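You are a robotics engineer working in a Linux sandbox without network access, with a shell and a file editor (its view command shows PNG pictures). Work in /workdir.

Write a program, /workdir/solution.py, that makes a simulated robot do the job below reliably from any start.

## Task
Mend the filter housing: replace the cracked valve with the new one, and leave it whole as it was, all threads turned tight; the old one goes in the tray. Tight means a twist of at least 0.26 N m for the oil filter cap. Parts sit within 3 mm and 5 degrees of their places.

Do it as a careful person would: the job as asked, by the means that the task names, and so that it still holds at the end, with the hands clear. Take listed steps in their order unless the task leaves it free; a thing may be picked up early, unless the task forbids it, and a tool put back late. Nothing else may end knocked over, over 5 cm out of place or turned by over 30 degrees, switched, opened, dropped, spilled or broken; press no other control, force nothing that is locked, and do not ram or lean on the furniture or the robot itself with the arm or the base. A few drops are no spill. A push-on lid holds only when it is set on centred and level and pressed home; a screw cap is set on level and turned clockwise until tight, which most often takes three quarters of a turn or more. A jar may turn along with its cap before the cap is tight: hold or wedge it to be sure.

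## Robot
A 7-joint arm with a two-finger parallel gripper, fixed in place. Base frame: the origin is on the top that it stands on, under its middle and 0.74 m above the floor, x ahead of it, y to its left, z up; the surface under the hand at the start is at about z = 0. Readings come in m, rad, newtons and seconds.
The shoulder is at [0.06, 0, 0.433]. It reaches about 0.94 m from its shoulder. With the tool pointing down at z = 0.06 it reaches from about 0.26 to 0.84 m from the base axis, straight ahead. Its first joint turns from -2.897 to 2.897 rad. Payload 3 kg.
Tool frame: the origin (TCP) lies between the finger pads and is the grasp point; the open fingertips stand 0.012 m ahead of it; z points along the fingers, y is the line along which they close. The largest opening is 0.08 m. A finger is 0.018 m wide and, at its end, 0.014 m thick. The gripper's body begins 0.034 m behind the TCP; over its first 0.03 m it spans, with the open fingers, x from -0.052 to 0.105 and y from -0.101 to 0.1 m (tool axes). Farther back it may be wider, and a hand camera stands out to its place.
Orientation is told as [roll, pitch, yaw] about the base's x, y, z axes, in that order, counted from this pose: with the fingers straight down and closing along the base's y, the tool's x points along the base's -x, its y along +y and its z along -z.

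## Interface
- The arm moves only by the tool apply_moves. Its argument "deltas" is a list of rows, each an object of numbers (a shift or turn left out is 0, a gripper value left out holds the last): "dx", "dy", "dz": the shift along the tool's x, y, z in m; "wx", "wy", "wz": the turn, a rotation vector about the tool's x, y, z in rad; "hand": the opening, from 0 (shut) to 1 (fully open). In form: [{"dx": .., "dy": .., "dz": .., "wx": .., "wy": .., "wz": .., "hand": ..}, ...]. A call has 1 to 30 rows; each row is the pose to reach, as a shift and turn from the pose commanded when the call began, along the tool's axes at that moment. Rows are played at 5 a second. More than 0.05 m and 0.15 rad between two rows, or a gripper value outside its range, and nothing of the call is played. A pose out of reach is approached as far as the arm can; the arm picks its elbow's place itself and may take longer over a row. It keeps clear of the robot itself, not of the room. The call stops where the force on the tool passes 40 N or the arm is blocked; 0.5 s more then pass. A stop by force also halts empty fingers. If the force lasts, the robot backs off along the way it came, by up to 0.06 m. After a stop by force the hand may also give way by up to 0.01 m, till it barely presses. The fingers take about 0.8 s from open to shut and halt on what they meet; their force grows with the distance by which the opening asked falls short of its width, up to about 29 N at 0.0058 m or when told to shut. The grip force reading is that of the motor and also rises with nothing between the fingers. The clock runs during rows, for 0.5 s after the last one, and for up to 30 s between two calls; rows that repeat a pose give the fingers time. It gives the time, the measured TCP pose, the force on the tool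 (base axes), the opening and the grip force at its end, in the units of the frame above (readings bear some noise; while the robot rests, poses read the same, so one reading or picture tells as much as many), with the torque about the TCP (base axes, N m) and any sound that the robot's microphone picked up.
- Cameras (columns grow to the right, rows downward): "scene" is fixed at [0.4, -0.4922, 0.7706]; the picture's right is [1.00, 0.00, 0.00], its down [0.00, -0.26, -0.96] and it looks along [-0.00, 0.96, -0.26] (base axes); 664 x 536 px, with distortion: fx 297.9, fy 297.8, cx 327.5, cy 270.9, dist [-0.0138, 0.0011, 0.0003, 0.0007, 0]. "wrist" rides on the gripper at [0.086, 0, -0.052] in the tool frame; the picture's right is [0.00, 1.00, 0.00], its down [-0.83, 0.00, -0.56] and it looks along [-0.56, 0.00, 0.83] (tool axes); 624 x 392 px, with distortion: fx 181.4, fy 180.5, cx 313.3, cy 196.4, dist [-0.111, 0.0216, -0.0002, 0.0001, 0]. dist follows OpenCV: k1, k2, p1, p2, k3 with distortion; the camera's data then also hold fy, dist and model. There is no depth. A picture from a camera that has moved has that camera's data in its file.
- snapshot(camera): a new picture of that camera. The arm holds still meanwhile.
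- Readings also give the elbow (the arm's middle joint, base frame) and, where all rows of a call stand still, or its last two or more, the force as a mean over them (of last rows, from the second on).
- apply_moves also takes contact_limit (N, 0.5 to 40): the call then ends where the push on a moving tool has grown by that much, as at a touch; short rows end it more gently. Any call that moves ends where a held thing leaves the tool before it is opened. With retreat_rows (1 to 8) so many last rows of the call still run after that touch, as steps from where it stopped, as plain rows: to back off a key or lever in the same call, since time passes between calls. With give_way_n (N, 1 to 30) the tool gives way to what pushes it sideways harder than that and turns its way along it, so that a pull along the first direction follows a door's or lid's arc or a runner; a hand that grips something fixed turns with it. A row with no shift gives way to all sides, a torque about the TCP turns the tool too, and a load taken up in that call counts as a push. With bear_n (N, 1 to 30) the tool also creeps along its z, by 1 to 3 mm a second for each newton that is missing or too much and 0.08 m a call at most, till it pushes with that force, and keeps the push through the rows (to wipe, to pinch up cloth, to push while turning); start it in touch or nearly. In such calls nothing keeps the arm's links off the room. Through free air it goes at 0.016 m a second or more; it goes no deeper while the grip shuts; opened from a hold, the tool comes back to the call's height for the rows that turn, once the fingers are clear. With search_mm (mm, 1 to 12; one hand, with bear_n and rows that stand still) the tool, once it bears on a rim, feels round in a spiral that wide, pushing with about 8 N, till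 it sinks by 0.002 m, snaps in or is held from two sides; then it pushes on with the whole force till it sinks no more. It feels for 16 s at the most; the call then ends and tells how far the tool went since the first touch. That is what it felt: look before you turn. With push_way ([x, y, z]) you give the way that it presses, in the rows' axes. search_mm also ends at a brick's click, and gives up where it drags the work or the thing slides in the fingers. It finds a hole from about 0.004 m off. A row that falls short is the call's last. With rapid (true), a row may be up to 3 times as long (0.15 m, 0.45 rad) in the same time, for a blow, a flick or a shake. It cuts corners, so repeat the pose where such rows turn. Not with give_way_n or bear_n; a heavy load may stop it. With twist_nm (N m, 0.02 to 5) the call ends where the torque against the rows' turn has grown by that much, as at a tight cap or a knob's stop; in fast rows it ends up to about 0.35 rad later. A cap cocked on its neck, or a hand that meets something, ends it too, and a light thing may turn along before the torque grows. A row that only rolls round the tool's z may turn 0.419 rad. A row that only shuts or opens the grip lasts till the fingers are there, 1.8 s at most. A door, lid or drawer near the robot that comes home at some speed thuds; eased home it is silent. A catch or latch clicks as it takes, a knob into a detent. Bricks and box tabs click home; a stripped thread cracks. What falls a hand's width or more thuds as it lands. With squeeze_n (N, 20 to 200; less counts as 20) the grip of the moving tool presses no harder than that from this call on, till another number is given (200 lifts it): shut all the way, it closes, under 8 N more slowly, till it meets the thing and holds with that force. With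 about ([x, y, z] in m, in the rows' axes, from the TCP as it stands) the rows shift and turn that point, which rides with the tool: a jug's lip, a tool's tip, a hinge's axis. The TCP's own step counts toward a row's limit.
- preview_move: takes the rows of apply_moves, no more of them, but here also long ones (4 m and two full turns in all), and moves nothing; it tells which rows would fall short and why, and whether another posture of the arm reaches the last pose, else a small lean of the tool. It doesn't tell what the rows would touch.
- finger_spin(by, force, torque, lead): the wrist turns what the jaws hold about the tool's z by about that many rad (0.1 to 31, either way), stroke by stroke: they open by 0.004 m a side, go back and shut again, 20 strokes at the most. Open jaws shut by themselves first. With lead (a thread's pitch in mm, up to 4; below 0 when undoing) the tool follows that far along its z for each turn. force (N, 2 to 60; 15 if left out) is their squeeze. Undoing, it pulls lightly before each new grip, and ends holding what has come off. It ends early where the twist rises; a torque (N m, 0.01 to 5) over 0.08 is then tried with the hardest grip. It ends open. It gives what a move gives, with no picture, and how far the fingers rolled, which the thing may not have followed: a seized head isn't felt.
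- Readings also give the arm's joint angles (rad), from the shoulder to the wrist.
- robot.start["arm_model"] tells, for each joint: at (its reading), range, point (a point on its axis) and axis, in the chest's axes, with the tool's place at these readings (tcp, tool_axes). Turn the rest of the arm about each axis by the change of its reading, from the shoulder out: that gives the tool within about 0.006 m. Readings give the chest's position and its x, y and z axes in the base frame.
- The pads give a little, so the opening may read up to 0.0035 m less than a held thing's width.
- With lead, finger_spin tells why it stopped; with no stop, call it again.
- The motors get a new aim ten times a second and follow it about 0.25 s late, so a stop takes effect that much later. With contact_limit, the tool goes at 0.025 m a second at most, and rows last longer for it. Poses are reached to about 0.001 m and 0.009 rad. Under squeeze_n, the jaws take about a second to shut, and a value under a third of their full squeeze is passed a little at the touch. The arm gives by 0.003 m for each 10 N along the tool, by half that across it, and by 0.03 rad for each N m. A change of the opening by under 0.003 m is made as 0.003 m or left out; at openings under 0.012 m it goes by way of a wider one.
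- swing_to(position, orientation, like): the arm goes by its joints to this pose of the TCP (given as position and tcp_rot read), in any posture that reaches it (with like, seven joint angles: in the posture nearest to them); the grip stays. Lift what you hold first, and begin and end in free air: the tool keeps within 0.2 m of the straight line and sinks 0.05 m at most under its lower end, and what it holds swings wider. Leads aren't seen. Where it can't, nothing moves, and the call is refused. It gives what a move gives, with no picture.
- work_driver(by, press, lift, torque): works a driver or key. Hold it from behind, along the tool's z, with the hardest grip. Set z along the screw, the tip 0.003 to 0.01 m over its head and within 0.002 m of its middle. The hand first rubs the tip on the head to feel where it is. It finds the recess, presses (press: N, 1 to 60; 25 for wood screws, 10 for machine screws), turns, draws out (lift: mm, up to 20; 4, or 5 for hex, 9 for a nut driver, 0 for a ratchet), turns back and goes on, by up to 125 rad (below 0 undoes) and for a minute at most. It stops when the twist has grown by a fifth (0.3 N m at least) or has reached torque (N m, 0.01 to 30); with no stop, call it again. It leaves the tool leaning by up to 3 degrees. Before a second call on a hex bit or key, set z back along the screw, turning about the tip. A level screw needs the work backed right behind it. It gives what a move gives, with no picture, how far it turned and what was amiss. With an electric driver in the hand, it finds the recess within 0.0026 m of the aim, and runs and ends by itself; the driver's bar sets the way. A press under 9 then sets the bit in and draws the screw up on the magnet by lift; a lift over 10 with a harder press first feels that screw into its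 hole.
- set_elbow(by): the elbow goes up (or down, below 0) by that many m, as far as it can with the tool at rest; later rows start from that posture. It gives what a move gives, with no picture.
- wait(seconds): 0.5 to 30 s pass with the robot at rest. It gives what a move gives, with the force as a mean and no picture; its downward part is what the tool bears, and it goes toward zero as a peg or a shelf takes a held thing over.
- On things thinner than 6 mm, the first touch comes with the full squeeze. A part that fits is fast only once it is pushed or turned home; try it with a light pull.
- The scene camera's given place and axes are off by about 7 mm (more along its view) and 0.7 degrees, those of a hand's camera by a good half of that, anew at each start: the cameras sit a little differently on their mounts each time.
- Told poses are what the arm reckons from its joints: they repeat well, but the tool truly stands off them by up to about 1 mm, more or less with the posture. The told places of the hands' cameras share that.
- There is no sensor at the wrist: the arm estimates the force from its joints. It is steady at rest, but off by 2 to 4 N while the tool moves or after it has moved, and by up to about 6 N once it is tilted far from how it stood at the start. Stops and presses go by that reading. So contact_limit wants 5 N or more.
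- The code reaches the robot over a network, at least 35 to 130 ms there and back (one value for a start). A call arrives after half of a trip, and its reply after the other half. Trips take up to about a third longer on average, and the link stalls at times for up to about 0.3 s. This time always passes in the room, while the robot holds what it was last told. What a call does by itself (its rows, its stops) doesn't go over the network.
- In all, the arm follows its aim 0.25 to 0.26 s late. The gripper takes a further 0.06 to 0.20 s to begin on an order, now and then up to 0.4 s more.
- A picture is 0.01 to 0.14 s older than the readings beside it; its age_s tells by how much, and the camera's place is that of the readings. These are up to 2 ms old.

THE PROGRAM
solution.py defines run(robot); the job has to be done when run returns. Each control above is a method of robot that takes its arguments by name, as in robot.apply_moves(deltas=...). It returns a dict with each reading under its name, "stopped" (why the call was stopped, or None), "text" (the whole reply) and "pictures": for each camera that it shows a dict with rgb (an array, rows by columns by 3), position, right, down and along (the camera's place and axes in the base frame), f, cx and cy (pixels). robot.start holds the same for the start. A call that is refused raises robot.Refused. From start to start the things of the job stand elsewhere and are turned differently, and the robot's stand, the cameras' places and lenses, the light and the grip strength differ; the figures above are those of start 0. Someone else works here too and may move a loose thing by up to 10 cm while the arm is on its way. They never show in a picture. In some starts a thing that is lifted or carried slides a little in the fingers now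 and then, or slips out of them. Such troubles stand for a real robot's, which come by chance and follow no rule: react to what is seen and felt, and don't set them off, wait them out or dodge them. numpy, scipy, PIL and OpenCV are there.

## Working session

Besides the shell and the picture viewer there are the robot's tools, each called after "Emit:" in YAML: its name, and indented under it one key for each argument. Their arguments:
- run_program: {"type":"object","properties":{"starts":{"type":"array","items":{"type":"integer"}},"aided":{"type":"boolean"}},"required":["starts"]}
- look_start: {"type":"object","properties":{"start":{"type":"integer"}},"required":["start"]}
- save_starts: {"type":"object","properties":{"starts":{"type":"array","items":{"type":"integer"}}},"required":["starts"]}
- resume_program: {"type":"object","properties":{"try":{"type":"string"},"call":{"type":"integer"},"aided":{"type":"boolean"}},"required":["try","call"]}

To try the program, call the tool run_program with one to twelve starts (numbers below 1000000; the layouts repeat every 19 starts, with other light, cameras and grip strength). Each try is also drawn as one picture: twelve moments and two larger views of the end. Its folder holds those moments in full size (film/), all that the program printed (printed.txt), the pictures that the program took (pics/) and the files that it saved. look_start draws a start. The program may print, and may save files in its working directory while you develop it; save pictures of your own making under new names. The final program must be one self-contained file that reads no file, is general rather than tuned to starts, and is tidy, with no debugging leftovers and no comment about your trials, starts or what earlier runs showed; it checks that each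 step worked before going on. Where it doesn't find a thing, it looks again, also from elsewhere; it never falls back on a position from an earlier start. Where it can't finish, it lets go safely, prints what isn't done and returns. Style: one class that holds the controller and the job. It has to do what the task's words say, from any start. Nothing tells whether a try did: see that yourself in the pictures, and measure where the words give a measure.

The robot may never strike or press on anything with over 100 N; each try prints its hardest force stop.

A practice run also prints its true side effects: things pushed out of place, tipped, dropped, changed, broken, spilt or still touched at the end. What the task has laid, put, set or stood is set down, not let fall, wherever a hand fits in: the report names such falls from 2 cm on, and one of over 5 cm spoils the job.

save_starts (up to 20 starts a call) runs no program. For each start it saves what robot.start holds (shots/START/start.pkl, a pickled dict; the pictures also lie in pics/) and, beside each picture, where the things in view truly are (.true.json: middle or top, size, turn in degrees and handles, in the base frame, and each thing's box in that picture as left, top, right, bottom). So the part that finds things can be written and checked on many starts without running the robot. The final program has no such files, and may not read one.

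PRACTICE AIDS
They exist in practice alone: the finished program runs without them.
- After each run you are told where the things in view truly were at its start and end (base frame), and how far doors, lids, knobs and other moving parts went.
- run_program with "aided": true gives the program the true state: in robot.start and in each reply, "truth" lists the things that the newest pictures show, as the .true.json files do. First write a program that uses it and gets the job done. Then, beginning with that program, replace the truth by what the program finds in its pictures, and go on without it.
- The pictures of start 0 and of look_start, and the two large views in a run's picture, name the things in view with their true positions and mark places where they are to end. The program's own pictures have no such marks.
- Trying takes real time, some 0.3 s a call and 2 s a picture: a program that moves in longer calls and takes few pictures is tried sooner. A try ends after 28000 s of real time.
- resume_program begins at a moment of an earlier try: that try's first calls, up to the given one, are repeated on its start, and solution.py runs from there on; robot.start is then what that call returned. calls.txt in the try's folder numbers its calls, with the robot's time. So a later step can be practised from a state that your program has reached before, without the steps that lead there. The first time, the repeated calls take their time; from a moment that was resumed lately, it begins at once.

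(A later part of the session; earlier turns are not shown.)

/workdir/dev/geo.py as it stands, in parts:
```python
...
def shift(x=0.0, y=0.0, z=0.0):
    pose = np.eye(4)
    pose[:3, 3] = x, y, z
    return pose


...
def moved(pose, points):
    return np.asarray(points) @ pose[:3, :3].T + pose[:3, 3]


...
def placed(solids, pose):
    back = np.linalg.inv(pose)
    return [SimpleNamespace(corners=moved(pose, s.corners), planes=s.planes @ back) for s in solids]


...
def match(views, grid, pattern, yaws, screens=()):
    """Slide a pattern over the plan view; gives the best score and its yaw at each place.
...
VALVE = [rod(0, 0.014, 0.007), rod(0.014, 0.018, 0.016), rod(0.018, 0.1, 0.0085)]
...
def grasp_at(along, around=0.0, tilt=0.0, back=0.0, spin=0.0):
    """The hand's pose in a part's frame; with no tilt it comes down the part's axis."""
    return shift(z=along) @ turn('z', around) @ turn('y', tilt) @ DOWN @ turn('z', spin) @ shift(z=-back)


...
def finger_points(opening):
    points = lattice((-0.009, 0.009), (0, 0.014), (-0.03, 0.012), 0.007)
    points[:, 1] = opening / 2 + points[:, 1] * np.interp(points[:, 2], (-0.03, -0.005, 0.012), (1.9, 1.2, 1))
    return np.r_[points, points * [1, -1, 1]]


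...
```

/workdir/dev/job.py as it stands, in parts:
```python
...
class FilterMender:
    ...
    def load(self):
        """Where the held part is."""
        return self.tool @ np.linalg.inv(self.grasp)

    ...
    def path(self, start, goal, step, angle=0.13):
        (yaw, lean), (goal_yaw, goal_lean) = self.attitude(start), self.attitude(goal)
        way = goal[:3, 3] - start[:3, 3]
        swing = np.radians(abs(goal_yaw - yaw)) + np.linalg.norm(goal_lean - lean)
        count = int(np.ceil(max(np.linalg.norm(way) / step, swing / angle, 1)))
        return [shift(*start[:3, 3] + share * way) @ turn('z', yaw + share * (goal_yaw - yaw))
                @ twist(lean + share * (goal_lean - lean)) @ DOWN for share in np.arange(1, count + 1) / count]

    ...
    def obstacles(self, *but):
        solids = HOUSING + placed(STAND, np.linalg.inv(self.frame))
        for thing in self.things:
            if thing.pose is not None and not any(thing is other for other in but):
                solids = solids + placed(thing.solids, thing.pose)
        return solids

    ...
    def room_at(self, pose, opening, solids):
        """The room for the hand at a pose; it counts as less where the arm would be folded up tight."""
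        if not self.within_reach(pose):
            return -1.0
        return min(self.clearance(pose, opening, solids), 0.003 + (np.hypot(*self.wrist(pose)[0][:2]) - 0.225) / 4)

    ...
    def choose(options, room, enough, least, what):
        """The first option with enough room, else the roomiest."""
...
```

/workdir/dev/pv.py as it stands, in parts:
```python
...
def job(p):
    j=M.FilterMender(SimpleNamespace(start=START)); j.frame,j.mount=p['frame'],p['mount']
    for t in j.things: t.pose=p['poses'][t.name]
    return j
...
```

```bash
cd /workdir && sed -n 441,860p dev/job.py
```

```text
            expected = part.pose
            if not self.find_part(part, [self.picture()], expected[:3, 3], 0.18):
                if before is not None:
                    continue
                part.pose = expected
            if np.linalg.norm(moved(part.pose, AXIS) - moved(expected, AXIS), axis=1).max() > 0.008:
                continue
            goal = part.pose @ grasp
            self.move(shift(z=0.025) @ goal)
            by_flange = width < 0.01
            if self.feel(shift(z=0.004) @ goal, 0.002) or self.feel(goal @ shift(z=0.004 * by_flange)):
                self.rise(0.0012)
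            if self.tool[2, 3] < goal[2, 3] + 0.004 and self.shut_on(part, grasp, width):
                return
            self.let_go(opening)
            self.rise(0.05)
            self.ruled_out.append(goal)
            part.yaw += 15 * (part is self.cap)
        raise Trouble(f'the {part.name} could not be gripped')

    def set_down(self, pose, opening):
        """Carry the held part to a pose and lower it till it rests."""
        part, goal = self.held, pose @ self.grasp
        self.travel(shift(z=0.02) @ goal)
        if not self.feel(shift(z=0.006) @ goal, 0.002) and not self.feel(shift(z=-0.012) @ goal):
            raise Trouble(f'nothing was felt under the {part.name}')
        self.let_go(opening)
        part.pose = pose
        self.rise(0.04)

    def top_grasp(self, part, pose):
        """A roomy grasp from above on the cap's hexagon or on the element, with its opening and width."""
        solids = self.obstacles(part)
        along, pitch = (self.HEX_GRIP, 60) if part is self.cap else (self.ELEMENT_GRIP, 15)
        yaws = sorted(range(0, 360, pitch), key=lambda yaw: abs(self.attitude(pose @ grasp_at(along, yaw))[0] - self.easy_yaw(pose)))
        grasps = [grasp_at(along + 0.0001 * abs(tilt), yaw, tilt) for tilt in (0, 15, -15, 28, -28, 40, -40) for yaw in yaws]
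        return self.choose(grasps, lambda grasp: self.room_at(pose @ grasp, part.opening, solids), 0.012, 0.002,
                           f'to grip the {part.name}'), part.opening, part.width

    def park(self):
        """Stand the held part on the table, clear of the places where the hand has to work."""
        part, solids = self.held, self.obstacles(self.held)
        working = []
        if self.new.pose is not self.new.seat:
            working = [self.seat_pose(self.old, self.VALVE_GRASP), self.lying_pose(self.old, self.VALVE_GRASP, self.tray_spots())]
            working += [self.new.pose] * (self.new.pose is not None)
        corners = np.vstack([s.corners for s in part.solids])

        def room(pose):
            body = placed(part.solids, pose)
            free = min([distance(moved(pose, corners), solids).min()]
                       + [distance(moved(valve, AXIS), body).min() - 0.02 for valve in working])
            if free < 0.003:
                return free
            return min(free, self.room_at(pose @ self.grasp, part.opening, solids),
                       *(self.clearance(valve @ self.VALVE_GRASP, 0.04, body, floor=-1) for valve in working))

        spots = [shift(x, y) @ turn('z', yaw - self.attitude(self.grasp)[0])
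                 for y in (-0.125, -0.165, -0.195, 0.14, 0.17, 0.11, 0.06, 0.02)
                 for x in np.arange(-0.15, 0.38, 0.02) for yaw in (0, 45, 90, 135, -45)]
        self.set_down(self.choose(spots, room, 0.013, 0.003, f'to put the {part.name} down'), part.opening)
        part.yaw = heading(part.pose[:3, 0])

    def seat_pose(self, part, grasp):
        """A part's seated pose, turned so that the hand has room."""
        solids = self.obstacles(part, self.held, *filter(self.on_housing, self.things))
        poses = [part.seat @ turn('z', yaw - self.attitude(grasp)[0]) for yaw in (90, 75, 105, 60, 120, 30, 0, -30, -60, -90, 150, 180)]
        if part is self.cap:
            poses = [part.seat @ turn('z', yaw) for yaw in (0, 180, 60, -60, 120, -120)]
        return self.choose(poses, lambda pose: self.room_at(pose @ grasp, part.opening, solids), 0.012, 0.004, 'to work at the seat')

    @staticmethod
    def tube_grasps(pose, openings, *choices):
        """Grasps on a lying valve's tube (along, around, tilt, spin), each as deep as the table allows."""
        for opening, (along, around, tilt, spin) in product(openings, product(*choices)):
            grasp = grasp_at(along, around, tilt, 0, spin)
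            back = max((0.0012 - moved(pose @ grasp, finger_points(opening))[:, 2].min()) / -(pose @ grasp)[2, 2], 0.002)
            if back < 0.0085:
                yield grasp @ shift(z=-back), opening, 0.018

    def roomy_grasp(self, valve, options, least):
        solids = self.obstacles(valve) + placed(VALVE[1:2], valve.pose)
        return self.choose(options, lambda option: self.room_at(valve.pose @ option[0], option[1], solids), 0.012, least,
                           f'to grip the {valve.name}')

    def any_grasp(self, valve):
        """A way to pick up a lying valve: by its tube, or else by its flange's faces."""
        options = [option for openings, arounds in (((0.034, 0.028), (0,)), ((0.027,), (10, -10, 18, -18)))
                   for option in self.tube_grasps(valve.pose, openings, (0.05, 0.04, 0.065, 0.033, 0.085), arounds,
                                                  (-90, -75, -105, -60, -120), (0, 180))]
        options += [(grasp_at(0.016, around, -90, 0.023, spin), 0.018, 0.004)
                    for around, spin in product((0, 15, -15, 30, -30, 45, -45), (90, 270))]
        return self.roomy_grasp(valve, options, -0.004)

    def seat_grasp(self, least=0.005):
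        """The grasp for work at the seat: near the valve's far end, with the camera toward its flange."""
        return self.roomy_grasp(self.new, self.tube_grasps(self.new.pose, (0.036, 0.029), [0.085], [0], (-70, -75), [0]), least)

    def tray_spots(self):
        if self.tray.pose is None:
            raise Trouble('the tray was not found')
        return [self.tray.pose @ turn('z', yaw) @ shift(x, 0) for x in (0, -0.01) for yaw in (180, 0, 150, 330, 210, 30, 90, 270)]

    def lying_pose(self, part, grasp, spots, also=lambda pose: 1.0):
        """A valve's pose at the first of the spots (place and heading) where it and the hand have room."""
        solids = self.obstacles(part, self.held)
        walls = [s for s in solids if s.corners[:, 2].max() > 0.005]
        corners = np.vstack([s.corners for s in VALVE])

        def room(pose):
            free = distance(moved(pose, corners), walls).min()
            return free if free < 0.003 else min(free, self.room_at(shift(z=0.005) @ pose @ grasp, 0.03, solids), also(pose))

        return self.choose((self.resting(part, spot) for spot in spots), room, 0.012, 0.002, f'to lay the {part.name} down')

    def place_in_tray(self):
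        """Carry the old valve over the tray, see that the tray is still there, and give the valve's pose in it."""
        for _ in range(4):
            before = self.tray.pose
            self.find_tray(self.picture_from(shift(z=0.12) @ self.lying_pose(self.old, self.grasp, self.tray_spots()) @ self.grasp))
            if apart(self.tray.pose, before)[0] < 0.012:
                break
        return self.lying_pose(self.old, self.grasp, self.tray_spots())

    def lay_valve(self):
        """Lay the held valve down: the old one in the tray, the new one where the grasp for the seat has room."""
        self.grasp = turn('z', 180 - heading(-self.grasp[:3, 2])) @ self.grasp
        if self.held is self.old:
            pose = self.place_in_tray()
        else:
            solids = self.obstacles(self.new)
            spots = (shift(x, y) @ turn('z', yaw) for y in (-0.16, -0.14, 0.13) for x in np.arange(0.1, -0.14, -0.02)
                     for yaw in (0, 30, -30, 60, -60, 90, -90, 180))
            pose = self.lying_pose(self.new, self.grasp, spots,
                                   lambda pose: self.room_at(shift(z=0.003) @ pose @ self.VALVE_GRASP, 0.04, solids))
        self.set_down(pose, self.held_gap + 0.014)

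    def push_home(self, part):
        """Check by touch that a part is down on its seat, and push it with the fingertips if it isn't."""
        top = part.seat[2, 3] + part.length
        height = self.probe(top + 0.025, top - 0.006)
        if height > top + 0.0012:
            self.press(28)
            self.rise(0.01)
            height = self.probe(height + 0.002, top - 0.006)
        self.rise(0.02)
        if abs(height - top) > 0.002:
            part.pose = shift(z=height - top) @ part.seat if height > top else None
            raise Trouble(f'the {part.name} is not down on its seat')
        part.pose = part.seat

    @staticmethod
    def on_housing(part):
        return part.pose is not None and np.hypot(*part.pose[:2, 3]) < 0.02

    # ------------------------------------------------------------ the cap's thread

    def grip_cap(self, height, way, squeeze=200):
        """Grip the cap on the housing by a pair of flats, with the wrist wound back for half a turn that way."""
        wanted = self.easy_yaw(np.eye(4)) - 15 - 90 * way
        for more in (0, 15, 30, 45):
            flats = heading(self.cap.pose[:3, 0]) + more
            grasp = grasp_at(self.HEX_GRIP, 60 * round((wanted - flats) / 60))
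            goal = shift(z=height) @ turn('z', flats) @ grasp
            if np.linalg.norm(self.tool[:3, 3] - goal[:3, 3]) > 0.005:
                self.travel(shift(z=0.03) @ goal, self.cap.opening)
            self.move(goal)
            if self.shut_on(self.cap, grasp, squeeze=squeeze):
                return
            self.let_go(self.cap.opening)
        raise Trouble('the cap could not be gripped')

    def screw(self, degrees, pace, **options):
        """Turn the held cap along its thread, so many degrees a row; above zero undoes it."""
        angles = np.linspace(0, degrees, int(np.ceil(abs(degrees) / pace)) + 1)[1:]
        return self.play([shift(z=angle / 360 * self.PITCH) @ turn('z', angle) @ self.aim
                          for angle in np.r_[angles, degrees]], **options)

    def unscrew_cap(self, height):
        """Undo the cap half a turn at a time, till it follows a light pull."""
        for stroke in range(14):
            self.grip_cap(height, 1)
            start, gentle = self.tool, 12 * (stroke == 0)
            if (gentle and self.screw(gentle, 2)) or self.screw(180 - gentle, 7.4):
                raise Trouble('the cap does not turn')
            middle, before = (start[:2, 3] + self.tool[:2, 3]) / 2, self.tool[2, 3]
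            height += before - start[2, 3]
            self.play([shift(z=0.003) @ self.aim] * 3)
            if self.tool[2, 3] > before + 0.0018:
                return
            self.play([shift(z=-0.003) @ self.aim])
            self.let_go(self.cap.opening)
            self.set_frame(self.frame @ shift(*np.clip(middle, -0.002, 0.002)))
        raise Trouble('the cap does not come off')

    def screw_cap_down(self, height):
        """Do the cap up half a turn at a time; a light grip slips before the thread can strip."""
        home = self.cap.seat[2, 3]
        for _ in range(14):
            self.grip_cap(height, -1, 22)
            start = self.tool
            self.play([shift(z=-0.001) @ self.aim])
            stiff = self.screw(-180, 4 if height < home + 0.003 else 7.4, twist_nm=0.45)
            height += self.tool[2, 3] - start[2, 3]
            tight = stiff and self.tighten()
            self.let_go(self.cap.opening)
            if tight:
                return
        raise Trouble('the cap does not get tight')

    def tighten(self):
        """Turn on in small steps; tells whether the cap came to its stop, where its flats prise the fingers apart."""
        on_flats = min(self.gap, self.held_gap)
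        for _ in range(14):
            self.screw(-2, 2)
            if self.reply['wrist_torque'][2] > 1.0 or self.gap > on_flats + 0.0006:
                return True
        return False

    # ------------------------------------------------------------ steps

    def find_housing(self):
        self.set_frame(np.eye(4))
        self.rise(max(0.36 - self.tool[2, 3], 0))
        start = self.tool
        for camera, swing in (('scene', 0), ('wrist', 0), ('wrist', 90), ('wrist', -90)):
            self.set_frame(np.eye(4))
            if swing:
                self.move(hand_at(*start[:3, 3], self.easy_yaw(start) + swing))
            for score, guess in self.housing_guesses(self.picture(camera), start[:3, 3], 0.6, 0.006):
                self.set_frame(guess)
                overview = hand_at(0.14, 0.04, 0.33, 90)
                if score < 1.5 or not self.within_reach(overview):
                    continue
                self.move(overview)
                view = self.picture()
                score, guess = self.housing_guesses(view, (0, 0), 0.3, 0.004)[0]
                if score > 2.0:
                    self.set_frame(self.frame @ guess)
                    if self.calibrate(view):
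                        return
        raise Trouble('the housing was not found')

    def ready_valve(self):
        """Lay the new valve where it can be taken with the grasp for the seat, unless it lies so already."""
        if self.new.pose is None:
            self.look_for(self.new)
        try:
            self.seat_grasp(0.008)
        except NoRoom:
            self.take(self.new, lambda: self.any_grasp(self.new))
            self.rise(0.03)
            self.lay_valve()

    def remove_cap(self):
        if self.on_housing(self.cap):
            self.unscrew_cap(self.cap.pose[2, 3])
            self.rise(0.152 - self.load[2, 3], 0.012)
            self.park()
        elif self.cap.pose is None:
            self.look_for(self.cap)

    def draw_element_off(self):
        """Pull the held element off the valve; pressing it sideways jams the valve in its seat."""
        seated = shift(z=self.element.seat[2, 3] - self.load[2, 3]) @ self.aim
        for aside in (0.005, -0.006, 0.008, -0.009):
            for lift in np.arange(self.aim[2, 3] - seated[2, 3], 0.108, 0.012):
                self.play(self.path(self.aim, shift(z=lift) @ seated @ shift(y=aside * (1 + 4 * lift)), 0.006))
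                if 'heard: pop' in self.reply['text']:
                    break
            else:
                return
            self.play([shift(z=lift) @ seated] * 2)
            self.press(28)
        raise Trouble('the valve keeps coming out with the element')

    def remove_element(self):
        part = self.element
        if self.on_housing(part):
            grasp = self.top_grasp(part, part.pose)[0]
            goal = part.pose @ grasp
            self.travel(shift(z=0.04) @ goal, part.opening)
            if self.feel(goal, 0.002) or not self.shut_on(part, grasp):
                raise Trouble('the element could not be gripped')
            self.draw_element_off()
            self.park()
        elif part.pose is None:
            self.look_for(part)

    def pull_valve(self, valve):
        goal = self.seat_pose(valve, self.VALVE_GRASP) @ self.VALVE_GRASP
        self.travel(shift(z=0.04) @ goal, valve.opening)
        if self.feel(goal, 0.002) or not self.shut_on(valve, self.VALVE_GRASP):
            raise Trouble(f'the {valve.name} could not be gripped')
        self.rise(0.018, 0.002)
        self.rise(0.03)

    def remove_valve(self):
        valve = self.old
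        if self.on_housing(valve):
            self.pull_valve(valve)
            self.lay_valve()
            if self.tray_holds_valve(self.picture()):
                return
        for _ in range(3):
            if self.tray_holds_valve(self.picture_from(hand_at(0.2, -0.08, 0.3, 0))):
                return
            valve.pose = None
            self.take(valve, lambda: self.any_grasp(valve))
            self.rise(0.03)
            self.lay_valve()
        raise Trouble('the old valve is not in the tray')

    def fit_valve(self):
        valve = self.new
        if self.on_housing(valve):
            self.pull_valve(valve)
            self.lay_valve()
        self.ready_valve()
        self.take(valve, self.seat_grasp)
        self.rise(0.04)
        goal = self.seat_pose(valve, self.grasp) @ self.grasp
        self.travel(shift(z=0.045) @ goal)
        self.feel(shift(z=0.02) @ goal, 0.002) or self.feel(goal)
        if self.load[2, 3] > valve.seat[2, 3] + 0.012:
            self.press(12, 6)
            self.play([shift(z=self.aim[2, 3] - goal[2, 3]) @ goal] * 2)
        self.press(25)
        if self.load[2, 3] > valve.seat[2, 3] + 0.001:
            self.press(28, rock=0.002)
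        if self.load[2, 3] > valve.seat[2, 3] + 0.007:
            raise Trouble('the new valve did not go into its seat')
        self.let_go(valve.opening)
        self.rise(0.04)
        self.push_home(valve)

    def fit_element(self):
        part = self.element
        if not self.on_housing(part):
            self.take(part, lambda: self.top_grasp(part, part.pose))
            goal = self.seat_pose(part, self.grasp) @ self.grasp
            self.travel(shift(z=0.094) @ goal)
            self.feel(shift(z=0.087) @ goal, 0.002) or self.feel(shift(z=0.07) @ goal)
            if self.load[2, 3] > part.seat[2, 3] + 0.08:
                self.press(20, 6)
            self.press(28)
            if self.load[2, 3] > part.seat[2, 3] + 0.025:
                raise Trouble('the element did not go over the valve')
            self.let_go(part.opening)
            self.rise(0.04)
        self.push_home(part)

    def fit_cap(self):
        cap = self.cap
        top = cap.seat[2, 3] + cap.length
        if not self.on_housing(cap):
            self.take(cap, lambda: self.top_grasp(cap, cap.pose))
            goal = self.seat_pose(cap, self.grasp) @ self.grasp
            self.travel(shift(z=0.103) @ goal)
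            if self.feel(shift(z=0.095) @ goal, 0.002) or self.feel(shift(z=0.08) @ goal):
                self.press(8, 6)
            for _ in range(3):
                if self.load[2, 3] > cap.seat[2, 3] + 0.02:
                    self.feel(shift(z=cap.seat[2, 3] + 0.015 - self.load[2, 3]) @ self.aim, 0.002)
            self.feel(shift(z=cap.seat[2, 3] - self.load[2, 3]) @ self.aim)
            if self.load[2, 3] > cap.seat[2, 3] + 0.011:
                self.press(8, 3)
            if self.load[2, 3] > cap.seat[2, 3] + 0.015:
                raise Trouble('the cap did not go onto its neck')
            self.let_go(cap.opening)
            self.rise(0.03)
        height = self.probe(top + 0.02, top - 0.004)
        self.rise(0.01)
        self.screw_cap_down(height - cap.length)
        self.rise(0.03)
        height = self.probe(top + 0.012, top - 0.004)
        self.rise(0.02)
        if height > top + 0.002:
            self.unscrew_cap(height - cap.length)
            self.rise(0.152 - self.load[2, 3], 0.012)
            raise Trouble('the cap got tight too high up')

    def recover(self):
        """Put down whatever is held and get the hand clear."""
        if not self.held:
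            self.let_go(max(self.gap, 0.03))
            self.rise(0.04)
        elif self.held.solids is VALVE:
            self.rise(0.04)
            self.lay_valve()
        else:
            if self.on_housing(SimpleNamespace(pose=self.load)):
                self.rise(max(0.152 - self.load[2, 3], 0), 0.006)
            self.park()

    def attempt(self, step):
        for count in range(4):
            try:
                if count:
                    self.recover()
                step()
                return True
            except (Trouble, self.robot.Refused) as trouble:
                print(f'{step.__name__}: {trouble}')
        return False

    def run(self):
        steps = [self.find_housing, self.ready_valve, self.remove_cap, self.remove_element, self.remove_valve,
                 self.fit_valve, self.fit_element, self.fit_cap]
        while steps and self.attempt(steps[0]):
            steps.pop(0)
        if steps:
            print('Not done:', ', '.join(step.__name__.replace('_', ' ') for step in steps))
        self.rise(0.06)


def run(robot):
    FilterMender(robot).run()
```

```bash
cd /workdir && cat dev/debug.py dev/show.sh dev/pv.py dev/t18.py dev/x1.py; ls; ls runs 2>/dev/null | tail -5
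```

```text
# ======== development wrapper (never part of the final program)
import pickle, time, traceback, sys
VERBOSE = True
def _f(x, n=0): return ' '.join(f'{v:.{n}f}' for v in np.ravel(x))
class Spy:
    def __init__(s, robot): s._r = robot; s.start = robot.start; s.Refused = robot.Refused; s.truth = {}; s.n = 0; s.log = open('log.txt', 'w'); s.job = None; s.pics = []
    def say(s, *a): print(*a, file=s.log, flush=True)
    def __getattr__(s, name):
        def call(**kw):
            o = getattr(s._r, name)(**kw); s.n += 1; j = s.job; Fi = np.linalg.inv(j.frame)
            who = '<'.join([f.name for f in traceback.extract_stack()[-2::-1] if f.name not in ('play', 'wrapped', '<lambda>', '<listcomp>')][:3])
            if name == 'snapshot':
                for t in o.get('truth', []): s.truth[t['name']] = t
                s.seen = [t['name'] for t in o.get('truth', [])]
                s.say(s.n, 'snapshot', who)
                s.pics.append(dict(n=s.n, who=who, pic=o['pictures'][kw['camera']], truth=o.get('truth'), frame=j.frame, mount=j.mount, tool=j.tool, grasp=j.grasp, held=j.held and j.held.name, poses={t.name: t.pose for t in j.things}))
            elif 'position' in o:
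                extra = [l[:150] for l in o['text'].split('\n') if l.split(':')[0] not in ('time','position','tcp_rot','contact_force','wrist_torque','finger_gap','grasp_force','joint angles','elbow','chest position','chest axes','pictures','truth',"joints allow a turn about the tool's z of",'mean force','stops so far') and not l.startswith('stopped')]
                s.say(s.n, who, 't%.0f' % o['time'], 'p', _f(moved(Fi, o['position']) * 1000, 1), 'F', _f(Fi[:3, :3] @ o.get('mean force', o['contact_force']), 0), 'Tz%.2f' % o['wrist_torque'][2], 'gap%.1f' % (o['finger_gap'] * 1000), 'q', _f(o['joint angles'], 1), (o['stopped'] or '')[:75], *extra)
            return o
        return call
NAMES = {'cap': 'oil filter cap', 'element': 'filter element', 'old valve': 'cracked valve', 'new valve': 'new valve'}
def true_of(job, part):
    spy = job.robot
    for n, t in spy.truth.items():
        if (n == NAMES[part.name] or part.name in n) and 'centre' in t and n in spy.seen: return moved(np.linalg.inv(job.frame), t['centre']), t['tilt']
    return None, None
def wrap(name, after):
    f = getattr(FilterMender, name)
    def wrapped(self, *a, **k):
        r = f(self, *a, **k); after(self, r, *a, **k); return r
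    setattr(FilterMender, name, wrapped)
def _found(j, r, part, views, *a, **k):
    c, tilt = true_of(j, part)
    if r:
        e = moved(part.pose, [0, 0, part.length / 2])
        j.robot.say('   FOUND', part.name, _f(e * 1000, 1), 'err', None if c is None else _f((e - c) * 1000, 1), 'tilt %.0f/%s' % (np.degrees(np.arccos(min(part.pose[2, 2],1))), tilt))
    else: j.robot.say('   NOT FOUND', part.name, None if c is None else _f(c * 1000))
wrap('find_part', _found)
def _hold(j, r, *a, **k):
    if not j.held or not j.robot.truth: return
    j.picture()
    c, tilt = true_of(j, j.held); e = moved(j.load, [0, 0, j.held.length / 2])
    j.robot.say('   HOLD', j.held.name, 'err', None if c is None else _f((e - c) * 1000, 1), 'tilt %.1f/%s' % (np.degrees(np.arccos(min(j.load[2, 2],1))), tilt))
wrap('travel', _hold)
wrap('probe', lambda j, r, *a, **k: j.robot.say('   PROBE %.1f' % (r * 1000)))
def _rec(j, r):
    if j.robot.truth: j.picture('scene'); j.picture()
    j.robot.say('   RECOVERED', *[f"{n[-13:]} {_f(moved(np.linalg.inv(j.frame), t['centre']) * 1000)} t{t['tilt']};" for n, t in j.robot.truth.items() if 'centre' in t and ('filter' in n or n.endswith('valve'))])
wrap('recover', _rec)
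wrap('place_in_tray', lambda j, r: j.robot.say('   TRAY', _f(j.tray.pose[:2, 3] * 1000), round(heading(j.tray.pose[:3, 0]))))
_T = Trouble.__init__
SPY = []
def _init(s, *a): _T(s, *a); 'to grip the new' in a[0] or SPY[0].say('   TROUBLE', *a)
Trouble.__init__ = _init
def run(robot):
    spy = Spy(robot); SPY.append(spy); job = FilterMender(spy); spy.job = job; t = time.process_time()
    try: job.run()
    except Exception: traceback.print_exc(limit=-3, file=sys.stdout); traceback.print_exc(file=spy.log)
    print('calls', spy.n, 'sim', job.reply['time'], 'cpu', round(time.process_time() - t))
    spy.log.close(); pickle.dump(spy.pics, open('pics.pkl', 'wb'))
#!/bin/bash
# show.sh run_folder [grep pattern] : compact log
f=$(ls -d /workdir/runs/*$1* | tail -1); grep -E "${2:-.}" $f/log.txt | sed -E 's/ q [-0-9. ]+ / /; s/stopped in row/STOP/; s/the force on the tool changed by as much as was asked.*/touch/' | cut -c1-${3:-170}
import sys,pickle,glob,types,numpy as np,cv2
from types import SimpleNamespace
np.set_printoptions(precision=2,suppress=True,linewidth=200)
M=types.ModuleType('m'); exec(open('/workdir/dev/geo.py').read()+open('/workdir/dev/job.py').read(),M.__dict__)
def load(run):
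    d=sorted(glob.glob(f'/workdir/runs/*{run}*'))[-1]; return pickle.load(open(d+'/pics.pkl','rb'))
START=pickle.load(open('/workdir/shots/0/start.pkl','rb'))
def view(p):
    v=M.read_picture(p['pic'],p['pic']['rgb'].shape[1]<650); v.pose=np.linalg.inv(p['frame'])@v.told@(p['mount'] if v.on_hand else np.eye(4)); return v
def job(p):
    j=M.FilterMender(SimpleNamespace(start=START)); j.frame,j.mount=p['frame'],p['mount']
    for t in j.things: t.pose=p['poses'][t.name]
    return j
def truth(p,name):
    for t in p['truth'] or []:
        if name in t['name'] and 'centre' in t: return M.moved(np.linalg.inv(p['frame']),t['centre']),t['tilt'],t['yaw']
if __name__=='__main__':
    P=load(sys.argv[1]); ns=[int(a) for a in sys.argv[2:]]
    if not ns: print([(p['n'],p['who'].split('<')[1]) for p in P]); sys.exit()
    ims=[cv2.resize(p['pic']['rgb'][:,:,::-1],(624,392)) for p in P if p['n'] in ns]
    if len(ims)%2 and len(ims)>1: ims.append(ims[0]*0)
    cv2.imwrite('/workdir/tmp/s.png',np.vstack([np.hstack(ims[i:i+2]) for i in range(0,len(ims),2)]))
import sys; sys.path.insert(0,'dev')
from pv import *
import os
def first(st):
    d=[x for x in sorted(glob.glob(f'runs/0[23][0-9]_start{st}')) if os.path.exists(x+'/pics.pkl') and os.path.getsize(x+'/pics.pkl')>5e6][-1]
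    P=pickle.load(open(d+'/pics.pkl','rb')); p=P[6]
    j=M.FilterMender(SimpleNamespace(start=pickle.load(open(f'shots/{st}/start.pkl','rb')))); j.frame,j.mount=p['frame'],p['mount']
    for t in j.things: t.pose=p['poses'][t.name]
    for t in (j.cap,j.element,j.old): t.pose=t.seat
    return j,p
if __name__=='__main__':
  for st in range(19):
    j,p=first(st)
    def kind():
        try: j.seat_grasp(0.008); return 'seat'
        except M.NoRoom: pass
        try: g,o,w=j.any_grasp(j.new)
        except M.NoRoom: return 'NONE'
        return ('flange' if w<0.01 else 'tube')+' %.0f'%(1000*j.room_at(j.new.pose@g,o,j.obstacles(j.new)))
    a=kind(); j.cap.pose=j.element.pose=j.old.pose=None; b=kind()
    print(st,p['who'].split('<')[2],(M.moved(j.new.pose,[0,0,.05])[:2]*1000).round(),round(M.heading(j.new.pose[:3,2])),'leaflet',(j.leaflet.pose[:2,3]*1000).round(),round(M.heading(j.leaflet.pose[:3,0])),'shoulder',(M.moved(np.linalg.inv(j.frame),j.shoulder)[:2]*1000).round(),a,'|',b)


def run(robot):
    spy = Spy(robot); SPY.append(spy); j = spy.job = FilterMender(spy); j.find_housing()
    seat = j.seat_pose(j.old, j.VALVE_GRASP) @ j.VALVE_GRASP
    for goal in (hand_at(0, 0, .26, 60), hand_at(0.01, 0, .26, 60), hand_at(-.15, -.125, .265, 0), hand_at(-.07, -.195, .2, 0), hand_at(-.07, -.195, .1, 0), hand_at(-.07, -.195, .1, 0), hand_at(-.07, -.195, .25, 0), shift(z=.13) @ seat, hand_at(.26, -.1, .25, 0), hand_at(.26, -.1, .25, 120), hand_at(-.15, .1, .3, 90)):
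        t = j.reply['time']; c = time.process_time(); q = j.posture(goal); c = time.process_time() - c
        try: j.swing(goal)
        except robot.Refused as e: print('refused', e); continue
        print('%.1fs cpu%.2f' % (j.reply['time'] - t, c), _f(q, 2), '|', _f(j.reply['joint angles'], 2), '| miss %.4f %.1f' % apart(j.tool, goal), 'fk %.4f %.1f' % apart(j.tool, j.pose_at(np.array(j.reply['joint angles']))), j.reply['stopped'])
    print(j.reply['text'][-400:], list(j.reply))
dev
pics
runs
shots
solution.py
start0
tmp
033_start1
033_start12
033_start14
033_start17
033_start18
```

```bash
cd /workdir && python3 dev/t18.py 2>&1 | cut -c1-200; ls runs/033_start17 runs/033_start17/film
```

```text
0 ready_valve [213. 149.] -150 leaflet [ 88. 230.] 0 shoulder [-378. -137.] tube 12 | seat
1 ready_valve [177.  50.] -71 leaflet [-28. 174.] -2 shoulder [-478.   12.] tube 11 | tube 11
2 ready_valve [136. 132.] 35 leaflet [ 52. 194.] 0 shoulder [-428.  -87.] flange 14 | flange 14
3 ready_valve [110.  88.] -125 leaflet [ 32. 198.] -2 shoulder [-477. -103.] tube 6 | tube 8
4 ready_valve [302. 126.] -28 leaflet [-40. 194.] 14 shoulder [-477.  -88.] flange 21 | flange 21
5 ready_valve [  85. -139.] 37 leaflet [124.  98.] 0 shoulder [-478.  -88.] tube 12 | tube 17
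6 ready_valve [157. -25.] -144 leaflet [ 52. 122.] 0 shoulder [-378.  -88.] flange 12 | flange 12
7 ready_valve [182. -14.] 81 leaflet [ 96. 170.] 0 shoulder [-427. -187.] flange 26 | flange 26
8 ready_valve [140. -97.] -125 leaflet [20. 82.] 0 shoulder [-477. -138.] flange 19 | tube 12
9 ready_valve [182.  26.] 93 leaflet [124. 138.] 2 shoulder [-478. -188.] flange 20 | flange 20
10 ready_valve [234. 137.] 119 leaflet [-96. 178.] -4 shoulder [-477. -187.] tube 17 | tube 17
11 ready_valve [192. 143.] 105 leaflet [ 60. 226.] -2 shoulder [-478. -187.] tube 13 | tube 13
12 ready_valve [155. -76.] -140 leaflet [-68. 146.] 10 shoulder [-520.  -85.] tube 3 | flange 7
13 ready_valve [304.  98.] -9 leaflet [ -8. 122.] 4 shoulder [-428.  -53.] tube 12 | tube 12
14 ready_valve [ 80. 117.] 135 leaflet [ 36. 182.] 0 shoulder [-477. -188.] flange -2 | flange 9
15 ready_valve [255. 145.] -28 leaflet [-80. 154.] -18 shoulder [-427. -138.] tube 6 | tube 6
16 ready_valve [127. -76.] 152 leaflet [  8. 130.] -8 shoulder [-479. -138.] tube 16 | tube 16
17 ready_valve [146. 112.] 179 leaflet [ 32. 158.] -2 shoulder [-477. -137.] flange 15 | flange 17
18 ready_valve [224. 170.] 18 leaflet [-72. 206.] 2 shoulder [-478.  -87.] tube 13 | tube 13
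runs/033_start17:
calls.txt
film
film.png
log.txt
pics
pics.pkl
printed.txt
solution.py

runs/033_start17/film:
00_0s.png
01_19s.png
02_61s.png
03_85s.png
04_116s.png
05_152s.png
06_190s.png
07_236s.png
08_293s.png
09_367s.png
10_455s.png
11_567s.png
```

```bash
cd /workdir && for d in runs/02[4-9]_* runs/03*; do if grep -q "TROUBLE the new valve slipped" $d/log.txt 2>/dev/null; then echo "== $d"; grep -B9 -m1 "TROUBLE the new valve slipped" $d/log.txt | sed -E 's/ q [-0-9. ]+ / /' | cut -c1-190; fi; done
```

```text
== runs/025_start5
128 straighten_arm<travel<take t255 p 118.5 -161.0 65.9 F 0 3 -1 Tz0.09 gap36.0 out of reach, approached as far as the arm can: row 1
129 snapshot picture<take<fit_valve
   FOUND new valve 80.3 -160.6 13.1 err 0.6 -1.0 0.1 tilt 95/94
130 move<take<fit_valve t256 p 118.5 -161.0 41.6 F 0 4 0 Tz0.27 gap36.0 
131 feel<take<fit_valve t259 p 118.2 -161.2 20.1 F 0 4 2 Tz0.33 gap36.0 
132 feel<take<fit_valve t260 p 118.4 -161.3 16.5 F 1 4 2 Tz0.24 gap36.0 
133 set_fingers<shut_on<take t262 p 118.4 -161.2 16.5 F 1 4 2 Tz0.21 gap18.2 
134 set_fingers<shut_on<take t262 p 118.4 -161.2 16.5 F 1 4 1 Tz0.23 gap18.2 
135 move<rise<fit_valve t264 p 118.6 -161.4 56.2 F -0 3 0 Tz0.13 gap0.0 stopped in row 3: the held thing left the tool; the commanded pose is now t
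   TROUBLE the new valve slipped out of the fingers
== runs/025_start6
17 move<take<ready_valve t44 p 186.9 -9.6 63.0 F -0 -1 2 Tz0.26 gap17.6 
18 feel<take<ready_valve t47 p 186.4 -9.3 42.1 F 0 -1 1 Tz0.26 gap17.6 
19 feel<take<ready_valve t49 p 186.6 -9.6 37.1 F -1 -1 3 Tz0.26 gap17.6 stopped in row 7: the force on the tool changed by as much as was asked; th
20 move<rise<take t50 p 186.4 -9.4 38.1 F -1 0 2 Tz0.24 gap17.6 
21 set_fingers<shut_on<take t51 p 186.3 -9.5 38.0 F -1 0 2 Tz0.25 gap2.9 
22 set_fingers<shut_on<take t52 p 186.3 -9.5 38.0 F -1 -0 2 Tz0.25 gap2.9 
23 move<rise<ready_valve t53 p 186.1 -9.4 68.4 F -0 -0 1 Tz0.23 gap2.9 
24 move<travel<set_down t54 p 185.3 -9.3 128.0 F 1 0 -1 Tz0.18 gap2.9 
25 move<travel<set_down t59 p 102.7 -116.2 128.2 F 0 -0 4 Tz0.09 gap0.0 stopped in row 23: the held thing left the tool; the commanded pose is now  heard: thud
   TROUBLE the new valve slipped out of the fingers
== runs/030_start0
17 move<take<ready_valve t46 p 197.8 138.7 43.7 F -1 0 2 Tz0.04 gap27.0 
18 feel<take<ready_valve t49 p 199.0 138.3 22.2 F -0 -1 3 Tz0.10 gap27.0 
19 feel<take<ready_valve t51 p 199.5 138.3 18.9 F 0 -1 3 Tz0.10 gap27.0 
20 set_fingers<shut_on<take t52 p 199.5 138.3 19.0 F 1 -1 3 Tz0.11 gap18.2 
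21 set_fingers<shut_on<take t53 p 199.4 138.4 19.0 F 1 -1 3 Tz0.11 gap18.2 
22 move<rise<ready_valve t54 p 200.2 138.2 48.8 F -0 0 -0 Tz-0.08 gap18.2 
23 move<travel<set_down t56 p 200.4 137.9 109.4 F -1 -0 -1 Tz-0.05 gap18.2 
24 move<travel<set_down t61 p 134.9 -89.4 108.8 F 1 0 -0 Tz0.08 gap18.2 
25 move<travel<set_down t63 p 115.3 -159.9 108.5 F -0 2 0 Tz0.09 gap0.0 stopped in row 8: the held thing left the tool; the commanded pose is now t
   TROUBLE the new valve slipped out of the fingers
== runs/033_start14
17 move<take<ready_valve t40 p 103.6 95.4 64.8 F 3 1 5 Tz0.02 gap18.5 
18 feel<take<ready_valve t43 p 103.1 95.4 43.9 F 6 3 5 Tz0.10 gap18.5 
19 feel<take<ready_valve t45 p 103.9 95.6 37.9 F 3 2 3 Tz0.06 gap18.5 stopped in row 8: the force on the tool changed by as much as was asked; th
20 move<rise<take t46 p 103.9 95.9 38.8 F 6 3 0 Tz0.05 gap18.5 
21 set_fingers<shut_on<take t47 p 103.9 96.0 38.5 F 6 3 0 Tz0.02 gap2.9 
22 set_fingers<shut_on<take t48 p 103.9 96.0 38.5 F 6 3 1 Tz0.03 gap2.9 
23 move<rise<ready_valve t49 p 103.4 97.1 65.1 F 10 9 -7 Tz-0.12 gap2.9 
24 move<travel<set_down t51 p 102.8 94.2 158.8 F 1 -0 -1 Tz0.09 gap2.9 
25 swing<travel<set_down t54 p 72.1 -151.9 158.7 F 0 -1 -1 Tz0.15 gap0.0 the held thing left the tool; the commanded pose is now the measured one heard: thud
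   TROUBLE the new valve slipped out of the fingers
```

```bash
cd /workdir && python3 - <<'E'
import json
d=json.load(open('shots/17/pics/000_scene.true.json')) if __import__('os').path.exists('shots/17/pics/000_scene.true.json') else None
import glob
print(glob.glob('shots/17/*'), glob.glob('shots/17/pics/*'))
for t in (d if isinstance(d,list) else d.get('things',d)): print(t)
E
```

```text
['shots/17/start.pkl', 'shots/17/pics'] ['shots/17/pics/000_wrist.true.json', 'shots/17/pics/000_scene.png', 'shots/17/pics/000_wrist.json', 'shots/17/pics/000_scene.json', 'shots/17/pics/000_scene.true.json', 'shots/17/pics/000_wrist.png']
{'name': 'new valve', 'centre': [0.324, 0.616, 0.013], 'size': [0.032, 0.032, 0.1], 'yaw': -67.0, 'tilt': 94, 'foot_top_z': [-0.009, 0.036], 'box': [242, 405, 301, 444]}
{'name': 'oil filter cap', 'centre': [0.3, 0.435, 0.106], 'size': [0.078, 0.078, 0.116], 'yaw': 45.0, 'tilt': 0, 'foot_top_z': [0.048, 0.164], 'box': [298, 286, 341, 342]}
{'name': 'scrap tray', 'top': [0.576, 0.555, 0.004], 'size': [0.164, 0.114], 'yaw': 45.0}
{'name': 'leaflet', 'centre': [0.147, 0.636, 0.133], 'size': [0.42, 0.193, 0.265], 'yaw': 43.0, 'tilt': 0, 'foot_top_z': [0.0, 0.265], 'box': [214, 363, 621, 547]}
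{'name': 'valve holder', 'centre': [0.463, 0.64, 0.01], 'size': [0.12, 0.06, 0.02], 'yaw': 45.0, 'tilt': 0, 'foot_top_z': [0.0, 0.02], 'box': [151, 378, 232, 446]}
{'name': 'tray', 'centre': [0.576, 0.555, 0.014], 'size': [0.17, 0.12, 0.028], 'yaw': 45.0, 'tilt': 0, 'foot_top_z': [0.0, 0.028], 'box': [107, 300, 214, 394]}
```

```bash
cd /workdir && python3 - <<'E'
import glob,re
for d in sorted(glob.glob('runs/02[4-9]_*')+glob.glob('runs/03*')):
    try: L=open(d+'/log.txt').read().split('\n')
    except: continue
    out=[]; t=0
    for l in L:
        m=re.search(r' t(\d+) p',l)
        if m: t=m.group(1)
        m=re.match(r'\s+HOLD (.*) err (\S+) (\S+) (\S+) tilt (\S+)',l)
        if m and max(abs(float(m.group(i))) for i in (2,3,4))>2.8: out.append(f't{t} {m.group(1)}({m.group(2)},{m.group(3)},{m.group(4)};{m.group(5)})')
        if 'slipped' in l: out.append(f't{t} SLIP '+l.split('the ')[1].split(' slipped')[0])
    print(d[5:],' | '.join(out))
E
```

```text
024_start2 
025_start0 t217 element(-23.2,0.2,-12.6;0.3/53) | t227 element(-28.2,-0.2,-19.4;0.0/67) | t236 element(-28.0,-0.1,-19.4;0.0/67) | t246 element(-28.2,-0.5,-18.7;0.0/67)
025_start1 t466 new valve(0.1,3.7,-0.2;94.8/94)
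025_start3 t56 new valve(-4.0,0.3,-0.5;94.8/94)
025_start4 
025_start5 t264 SLIP new valve | t314 new valve(0.3,-3.9,0.4;0.3/5)
025_start6 t59 SLIP new valve | t102 SLIP new valve
030_start0 t63 SLIP new valve
030_start10 
030_start11 t397 SLIP cap
030_start12 t391 new valve(-3.8,-0.1,2.1;94.8/97)
030_start13 
030_start14 
030_start15 t247 old valve(-6.5,0.2,0.6;94.7/96) | t250 old valve(-5.9,-0.1,0.6;94.9/96)
030_start16 
030_start17 t82 new valve(-0.3,-3.4,-0.3;94.9/94) | t406 cap(-0.0,-0.1,4.3;0.0/0) | t470 SLIP cap
030_start7 
030_start8 
030_start9 
032_start0 
033_start0 
033_start1 t55 new valve(-0.4,3.4,-0.2;94.9/94)
033_start12 
033_start14 t54 SLIP new valve | t314 new valve(-0.3,-3.2,-0.3;0.2/4) | t369 SLIP element
033_start17 
033_start18 t247 old valve(1.0,0.3,-3.0;94.9/99) | t376 cap(0.5,-0.2,7.5;0.2/0) | t405 cap(-0.7,0.0,12.8;0.1/1) | t422 SLIP cap
```

```bash
cd /workdir && dev/show.sh 033_start18 . 150 | awk '/ t36[0-9] /{f=1} f' | sed -n 1,62p
```

```text
200 swing<travel<take t361 p -130.3 -165.3 170.5 F -1 -1 -1 Tz-0.15 gap0.0 
201 set_fingers<travel<take t362 p -130.1 -165.1 170.5 F -1 -1 -1 Tz-0.14 gap45.2 
202 move<travel<take t363 p -129.9 -164.9 163.5 F -1 -1 0 Tz-0.04 gap45.2 
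203 snapshot picture<take<fit_cap
   FOUND cap -129.6 -165.9 58.0 err -0.5 -0.0 0.0 tilt 0/0
204 move<take<fit_cap t364 p -129.6 -165.8 138.3 F 1 -1 -1 Tz-0.23 gap45.2 
205 feel<take<fit_cap t367 p -129.6 -166.3 117.7 F 1 -1 -0 Tz-0.01 gap45.2 
206 feel<take<fit_cap t368 p -129.7 -166.3 113.7 F 1 -1 -0 Tz0.06 gap45.2 
207 set_fingers<shut_on<take t370 p -129.7 -166.3 113.8 F 1 -1 -0 Tz0.07 gap23.6 
208 set_fingers<shut_on<take t370 p -129.7 -166.3 113.8 F 1 -1 -0 Tz0.07 gap23.6 
209 move<travel<fit_cap t372 p -129.3 -166.1 264.7 F -1 0 -2 Tz-0.26 gap23.6 
210 swing<travel<fit_cap t376 p -0.3 -0.2 264.0 F -0 -2 -2 Tz-0.14 gap23.5 
211 snapshot picture<_hold<fit_cap
   HOLD cap err 0.5 -0.2 7.5 tilt 0.2/0
212 feel<fit_cap<attempt t377 p -0.0 0.2 257.4 F -0 -1 -2 Tz-0.04 gap23.5 
213 feel<fit_cap<attempt t381 p 0.1 0.2 242.5 F -1 -1 -2 Tz0.02 gap23.5 
214 feel<fit_cap<attempt t386 p 0.7 0.2 197.6 F -1 -1 -1 Tz0.01 gap23.5 
215 feel<fit_cap<attempt t389 p 0.5 -0.1 178.2 F -0 -1 0 Tz0.00 gap23.5 STOP 11: touch
216 feel<fit_cap<attempt t390 p 0.5 -0.1 178.2 F -0 -1 -0 Tz-0.02 gap23.5 STOP 4: touch
217 press<fit_cap<attempt t395 p 0.3 -0.1 178.2 F -1 -2 6 Tz0.08 gap23.5 STOP 10: it sank and bears again, or is held from two sides; the  the tool we
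   TROUBLE the cap did not go onto its neck
218 move<rise<recover t398 p 0.5 0.1 265.7 F 1 -1 -3 Tz-0.06 gap23.1 
219 swing<travel<set_down t403 p -110.1 -124.6 266.0 F 0 -0 -3 Tz-0.05 gap23.1 
220 move<travel<set_down t405 p -109.9 -124.8 133.3 F -1 1 -2 Tz-0.04 gap23.1 
221 snapshot picture<_hold<set_down
   HOLD cap err -0.7 0.0 12.8 tilt 0.1/1
222 feel<set_down<park t407 p -109.4 -125.3 126.4 F -0 -0 -1 Tz0.04 gap23.1 STOP 6: touch
223 set_fingers<let_go<set_down t408 p -109.9 -125.4 126.4 F -0 -0 -1 Tz0.03 gap45.2 
224 move<rise<set_down t410 p -110.2 -125.5 166.0 F -1 -1 -1 Tz-0.15 gap45.2 
225 snapshot picture<_rec<attempt
226 snapshot picture<_rec<attempt
   RECOVERED new valve 0 0 78 t0; il filter cap -109 -125 58 t0; ilter element 0 0 92 t0; cracked valve 280 -110 18 t95;
227 swing<travel<take t412 p -110.3 -125.4 165.5 F 0 -1 -1 Tz-0.13 gap45.2 
228 move<travel<take t413 p -109.5 -124.9 164.1 F 0 -2 -1 Tz-0.13 gap45.2 
229 snapshot picture<take<fit_cap
   FOUND cap -109.7 -125.7 58.0 err -0.4 -0.8 0.0 tilt 0/0
230 move<take<fit_cap t414 p -110.0 -125.3 138.7 F 0 -1 -2 Tz0.06 gap45.2 
231 feel<take<fit_cap t417 p -109.4 -125.6 117.4 F -1 -1 -1 Tz-0.08 gap45.2 
232 feel<take<fit_cap t418 p -109.2 -125.5 113.6 F -1 -1 -1 Tz0.07 gap45.2 
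233 set_fingers<shut_on<take t420 p -109.3 -125.5 113.5 F -1 -1 -0 Tz0.07 gap23.6 
234 set_fingers<shut_on<take t420 p -109.3 -125.5 113.5 F -1 -1 -0 Tz0.08 gap23.6 
235 move<travel<fit_cap t422 p -109.8 -125.2 186.4 F -0 -1 -1 Tz-0.17 gap0.0 STOP 4: the held thing left the tool; the commanded pose is now t
   TROUBLE the cap slipped out of the fingers
236 set_fingers<let_go<recover t423 p -109.7 -125.3 186.4 F -0 -1 -1 Tz-0.22 gap29.9 
237 move<rise<recover t424 p -109.6 -125.4 226.1 F -1 -1 -1 Tz-0.14 gap29.9 
238 snapshot picture<_rec<attempt
239 snapshot picture<_rec<attempt
   RECOVERED new valve 0 0 78 t0; il filter cap -108 -126 58 t0; ilter element 0 0 92 t0; cracked valve 280 -110 18 t95;
240 move<travel<picture_from t426 p -110.4 -125.0 330.3 F -0 -2 -2 Tz-0.02 gap29.9 
241 swing<travel<picture_from t428 p 28.1 -60.3 351.6 F -0 -2 -0 Tz-0.04 gap29.9 
242 swing<travel<picture_from t429 p 140.2 40.8 330.2 F -1 -3 -1 Tz0.03 gap29.9 
243 snapshot picture<picture_from<look_for
244 swing<travel<picture_from t434 p 139.6 19.9 330.6 F 0 -2 -1 Tz-0.14 gap29.9 
245 move<travel<picture_from t436 p 140.3 20.4 320.2 F 0 -2 -0 Tz-0.10 gap29.9 
246 snapshot picture<picture_from<look_for
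   FOUND cap -107.3 -126.7 58.0 err 0.5 -0.3 0.0 tilt 0/0
247 swing<travel<take t447 p -107.3 -127.1 320.9 F 0 -1 -1 Tz-0.25 gap29.9 
248 set_fingers<travel<take t448 p -107.3 -127.1 320.9 F 0 -1 -1 Tz-0.23 gap45.1 
249 move<travel<take t450 p -107.9 -127.1 162.3 F -1 -0 -0 Tz0.03 gap45.1 
250 snapshot picture<take<fit_cap
   FOUND cap -107.5 -126.9 58.0 err 0.3 -0.6 0.0 tilt 0/0
251 move<take<fit_cap t451 p -108.1 -127.2 138.6 F -0 -0 -0 Tz-0.07 gap45.1 
```

```bash
cd /workdir && cp dev/job.py dev/job_v2.py && python3 - <<'E'
import re
s=open('dev/job.py').read()
a=s.index("    @staticmethod\n    def tube_grasps"); b=s.index("    def tray_spots")
s=s[:a]+'''    @staticmethod
    def deepest(pose, grasps, opening, width, floor=0.0012):
        """Those grasps on a lying valve that reach deep enough with the fingertips above the floor."""
        for grasp in grasps:
            back = max((floor - moved(pose @ grasp, finger_points(opening))[:, 2].min()) / -(pose @ grasp)[2, 2], 0.002)
            if back < 0.0085:
                yield grasp @ shift(z=-back), opening, width

    def roomy_grasp(self, valve, options, least):
        solids = self.obstacles(valve) + placed(VALVE[1:2], valve.pose)
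        return self.choose(options, lambda option: self.room_at(valve.pose @ option[0], option[1], solids), 0.012, least,
                           f'to grip the {valve.name}')

    def any_grasp(self, valve, least=0.001):
        """A way to pick up a lying valve: by its tube, or else by its flange's faces, beside the tube."""
        options = []
        for opening, arounds in ((0.034, [0]), (0.028, [0]), (0.027, [10, -10, 18, -18])):
            grasps = (grasp_at(along, around, tilt, 0, spin) for along, around, tilt, spin in product(
                (0.05, 0.04, 0.065, 0.033, 0.085), arounds, (-90, -75, -105, -60, -120), (0, 180)))
            options += self.deepest(valve.pose, grasps, opening, 0.018)
        grasps = (grasp_at(0.016, around, -90, 0, spin) @ shift(x=side)
                  for around, spin, side in product((0, 15, -15, 30, -30, 45, -45), (90, 270), (0.0192, -0.0192)))
        options += self.deepest(valve.pose, grasps, 0.016, 0.004, moved(valve.pose, [0, 0, 0.016])[2] - 0.013)
        return self.roomy_grasp(valve, options, least)

    def seat_grasp(self, least=0.005):
        """The grasp for work at the seat: near the valve's far end, with the camera toward its flange."""
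        options = [option for opening in (0.036, 0.029) for option in self.deepest(
            self.new.pose, (grasp_at(0.085, 0, tilt) for tilt in (-70, -75)), opening, 0.018)]
        return self.roomy_grasp(self.new, options, least)

'''+s[b:]
open('dev/job.py','w').write(s)
E
sed -i 's/j.any_grasp(j.new)/j.any_grasp(j.new,-0.01)/' dev/t18.py; python3 dev/t18.py 2>&1 | cut -c1-200
```

```text
0 ready_valve [213. 149.] -150 leaflet [ 88. 230.] 0 shoulder [-378. -137.] tube 12 | seat
1 ready_valve [177.  50.] -71 leaflet [-28. 174.] -2 shoulder [-478.   12.] tube 11 | tube 11
2 ready_valve [136. 132.] 35 leaflet [ 52. 194.] 0 shoulder [-428.  -87.] flange 4 | flange 4
3 ready_valve [110.  88.] -125 leaflet [ 32. 198.] -2 shoulder [-477. -103.] tube 6 | tube 8
4 ready_valve [302. 126.] -28 leaflet [-40. 194.] 14 shoulder [-477.  -88.] tube 11 | tube 11
5 ready_valve [  85. -139.] 37 leaflet [124.  98.] 0 shoulder [-478.  -88.] tube 12 | tube 17
6 ready_valve [157. -25.] -144 leaflet [ 52. 122.] 0 shoulder [-378.  -88.] tube 7 | tube 7
7 ready_valve [182. -14.] 81 leaflet [ 96. 170.] 0 shoulder [-427. -187.] flange 17 | flange 17
8 ready_valve [140. -97.] -125 leaflet [20. 82.] 0 shoulder [-477. -138.] flange 15 | tube 12
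9 ready_valve [182.  26.] 93 leaflet [124. 138.] 2 shoulder [-478. -188.] flange 8 | flange 8
10 ready_valve [234. 137.] 119 leaflet [-96. 178.] -4 shoulder [-477. -187.] tube 17 | tube 17
11 ready_valve [192. 143.] 105 leaflet [ 60. 226.] -2 shoulder [-478. -187.] tube 13 | tube 13
12 ready_valve [155. -76.] -140 leaflet [-68. 146.] 10 shoulder [-520.  -85.] flange 15 | flange 15
13 ready_valve [304.  98.] -9 leaflet [ -8. 122.] 4 shoulder [-428.  -53.] tube 12 | tube 12
14 ready_valve [ 80. 117.] 135 leaflet [ 36. 182.] 0 shoulder [-477. -188.] tube -3 | flange 5
15 ready_valve [255. 145.] -28 leaflet [-80. 154.] -18 shoulder [-427. -138.] tube 6 | tube 6
16 ready_valve [127. -76.] 152 leaflet [  8. 130.] -8 shoulder [-479. -138.] tube 16 | tube 16
17 ready_valve [146. 112.] 179 leaflet [ 32. 158.] -2 shoulder [-477. -137.] flange 10 | flange 10
18 ready_valve [224. 170.] 18 leaflet [-72. 206.] 2 shoulder [-478.  -87.] tube 13 | tube 13
```

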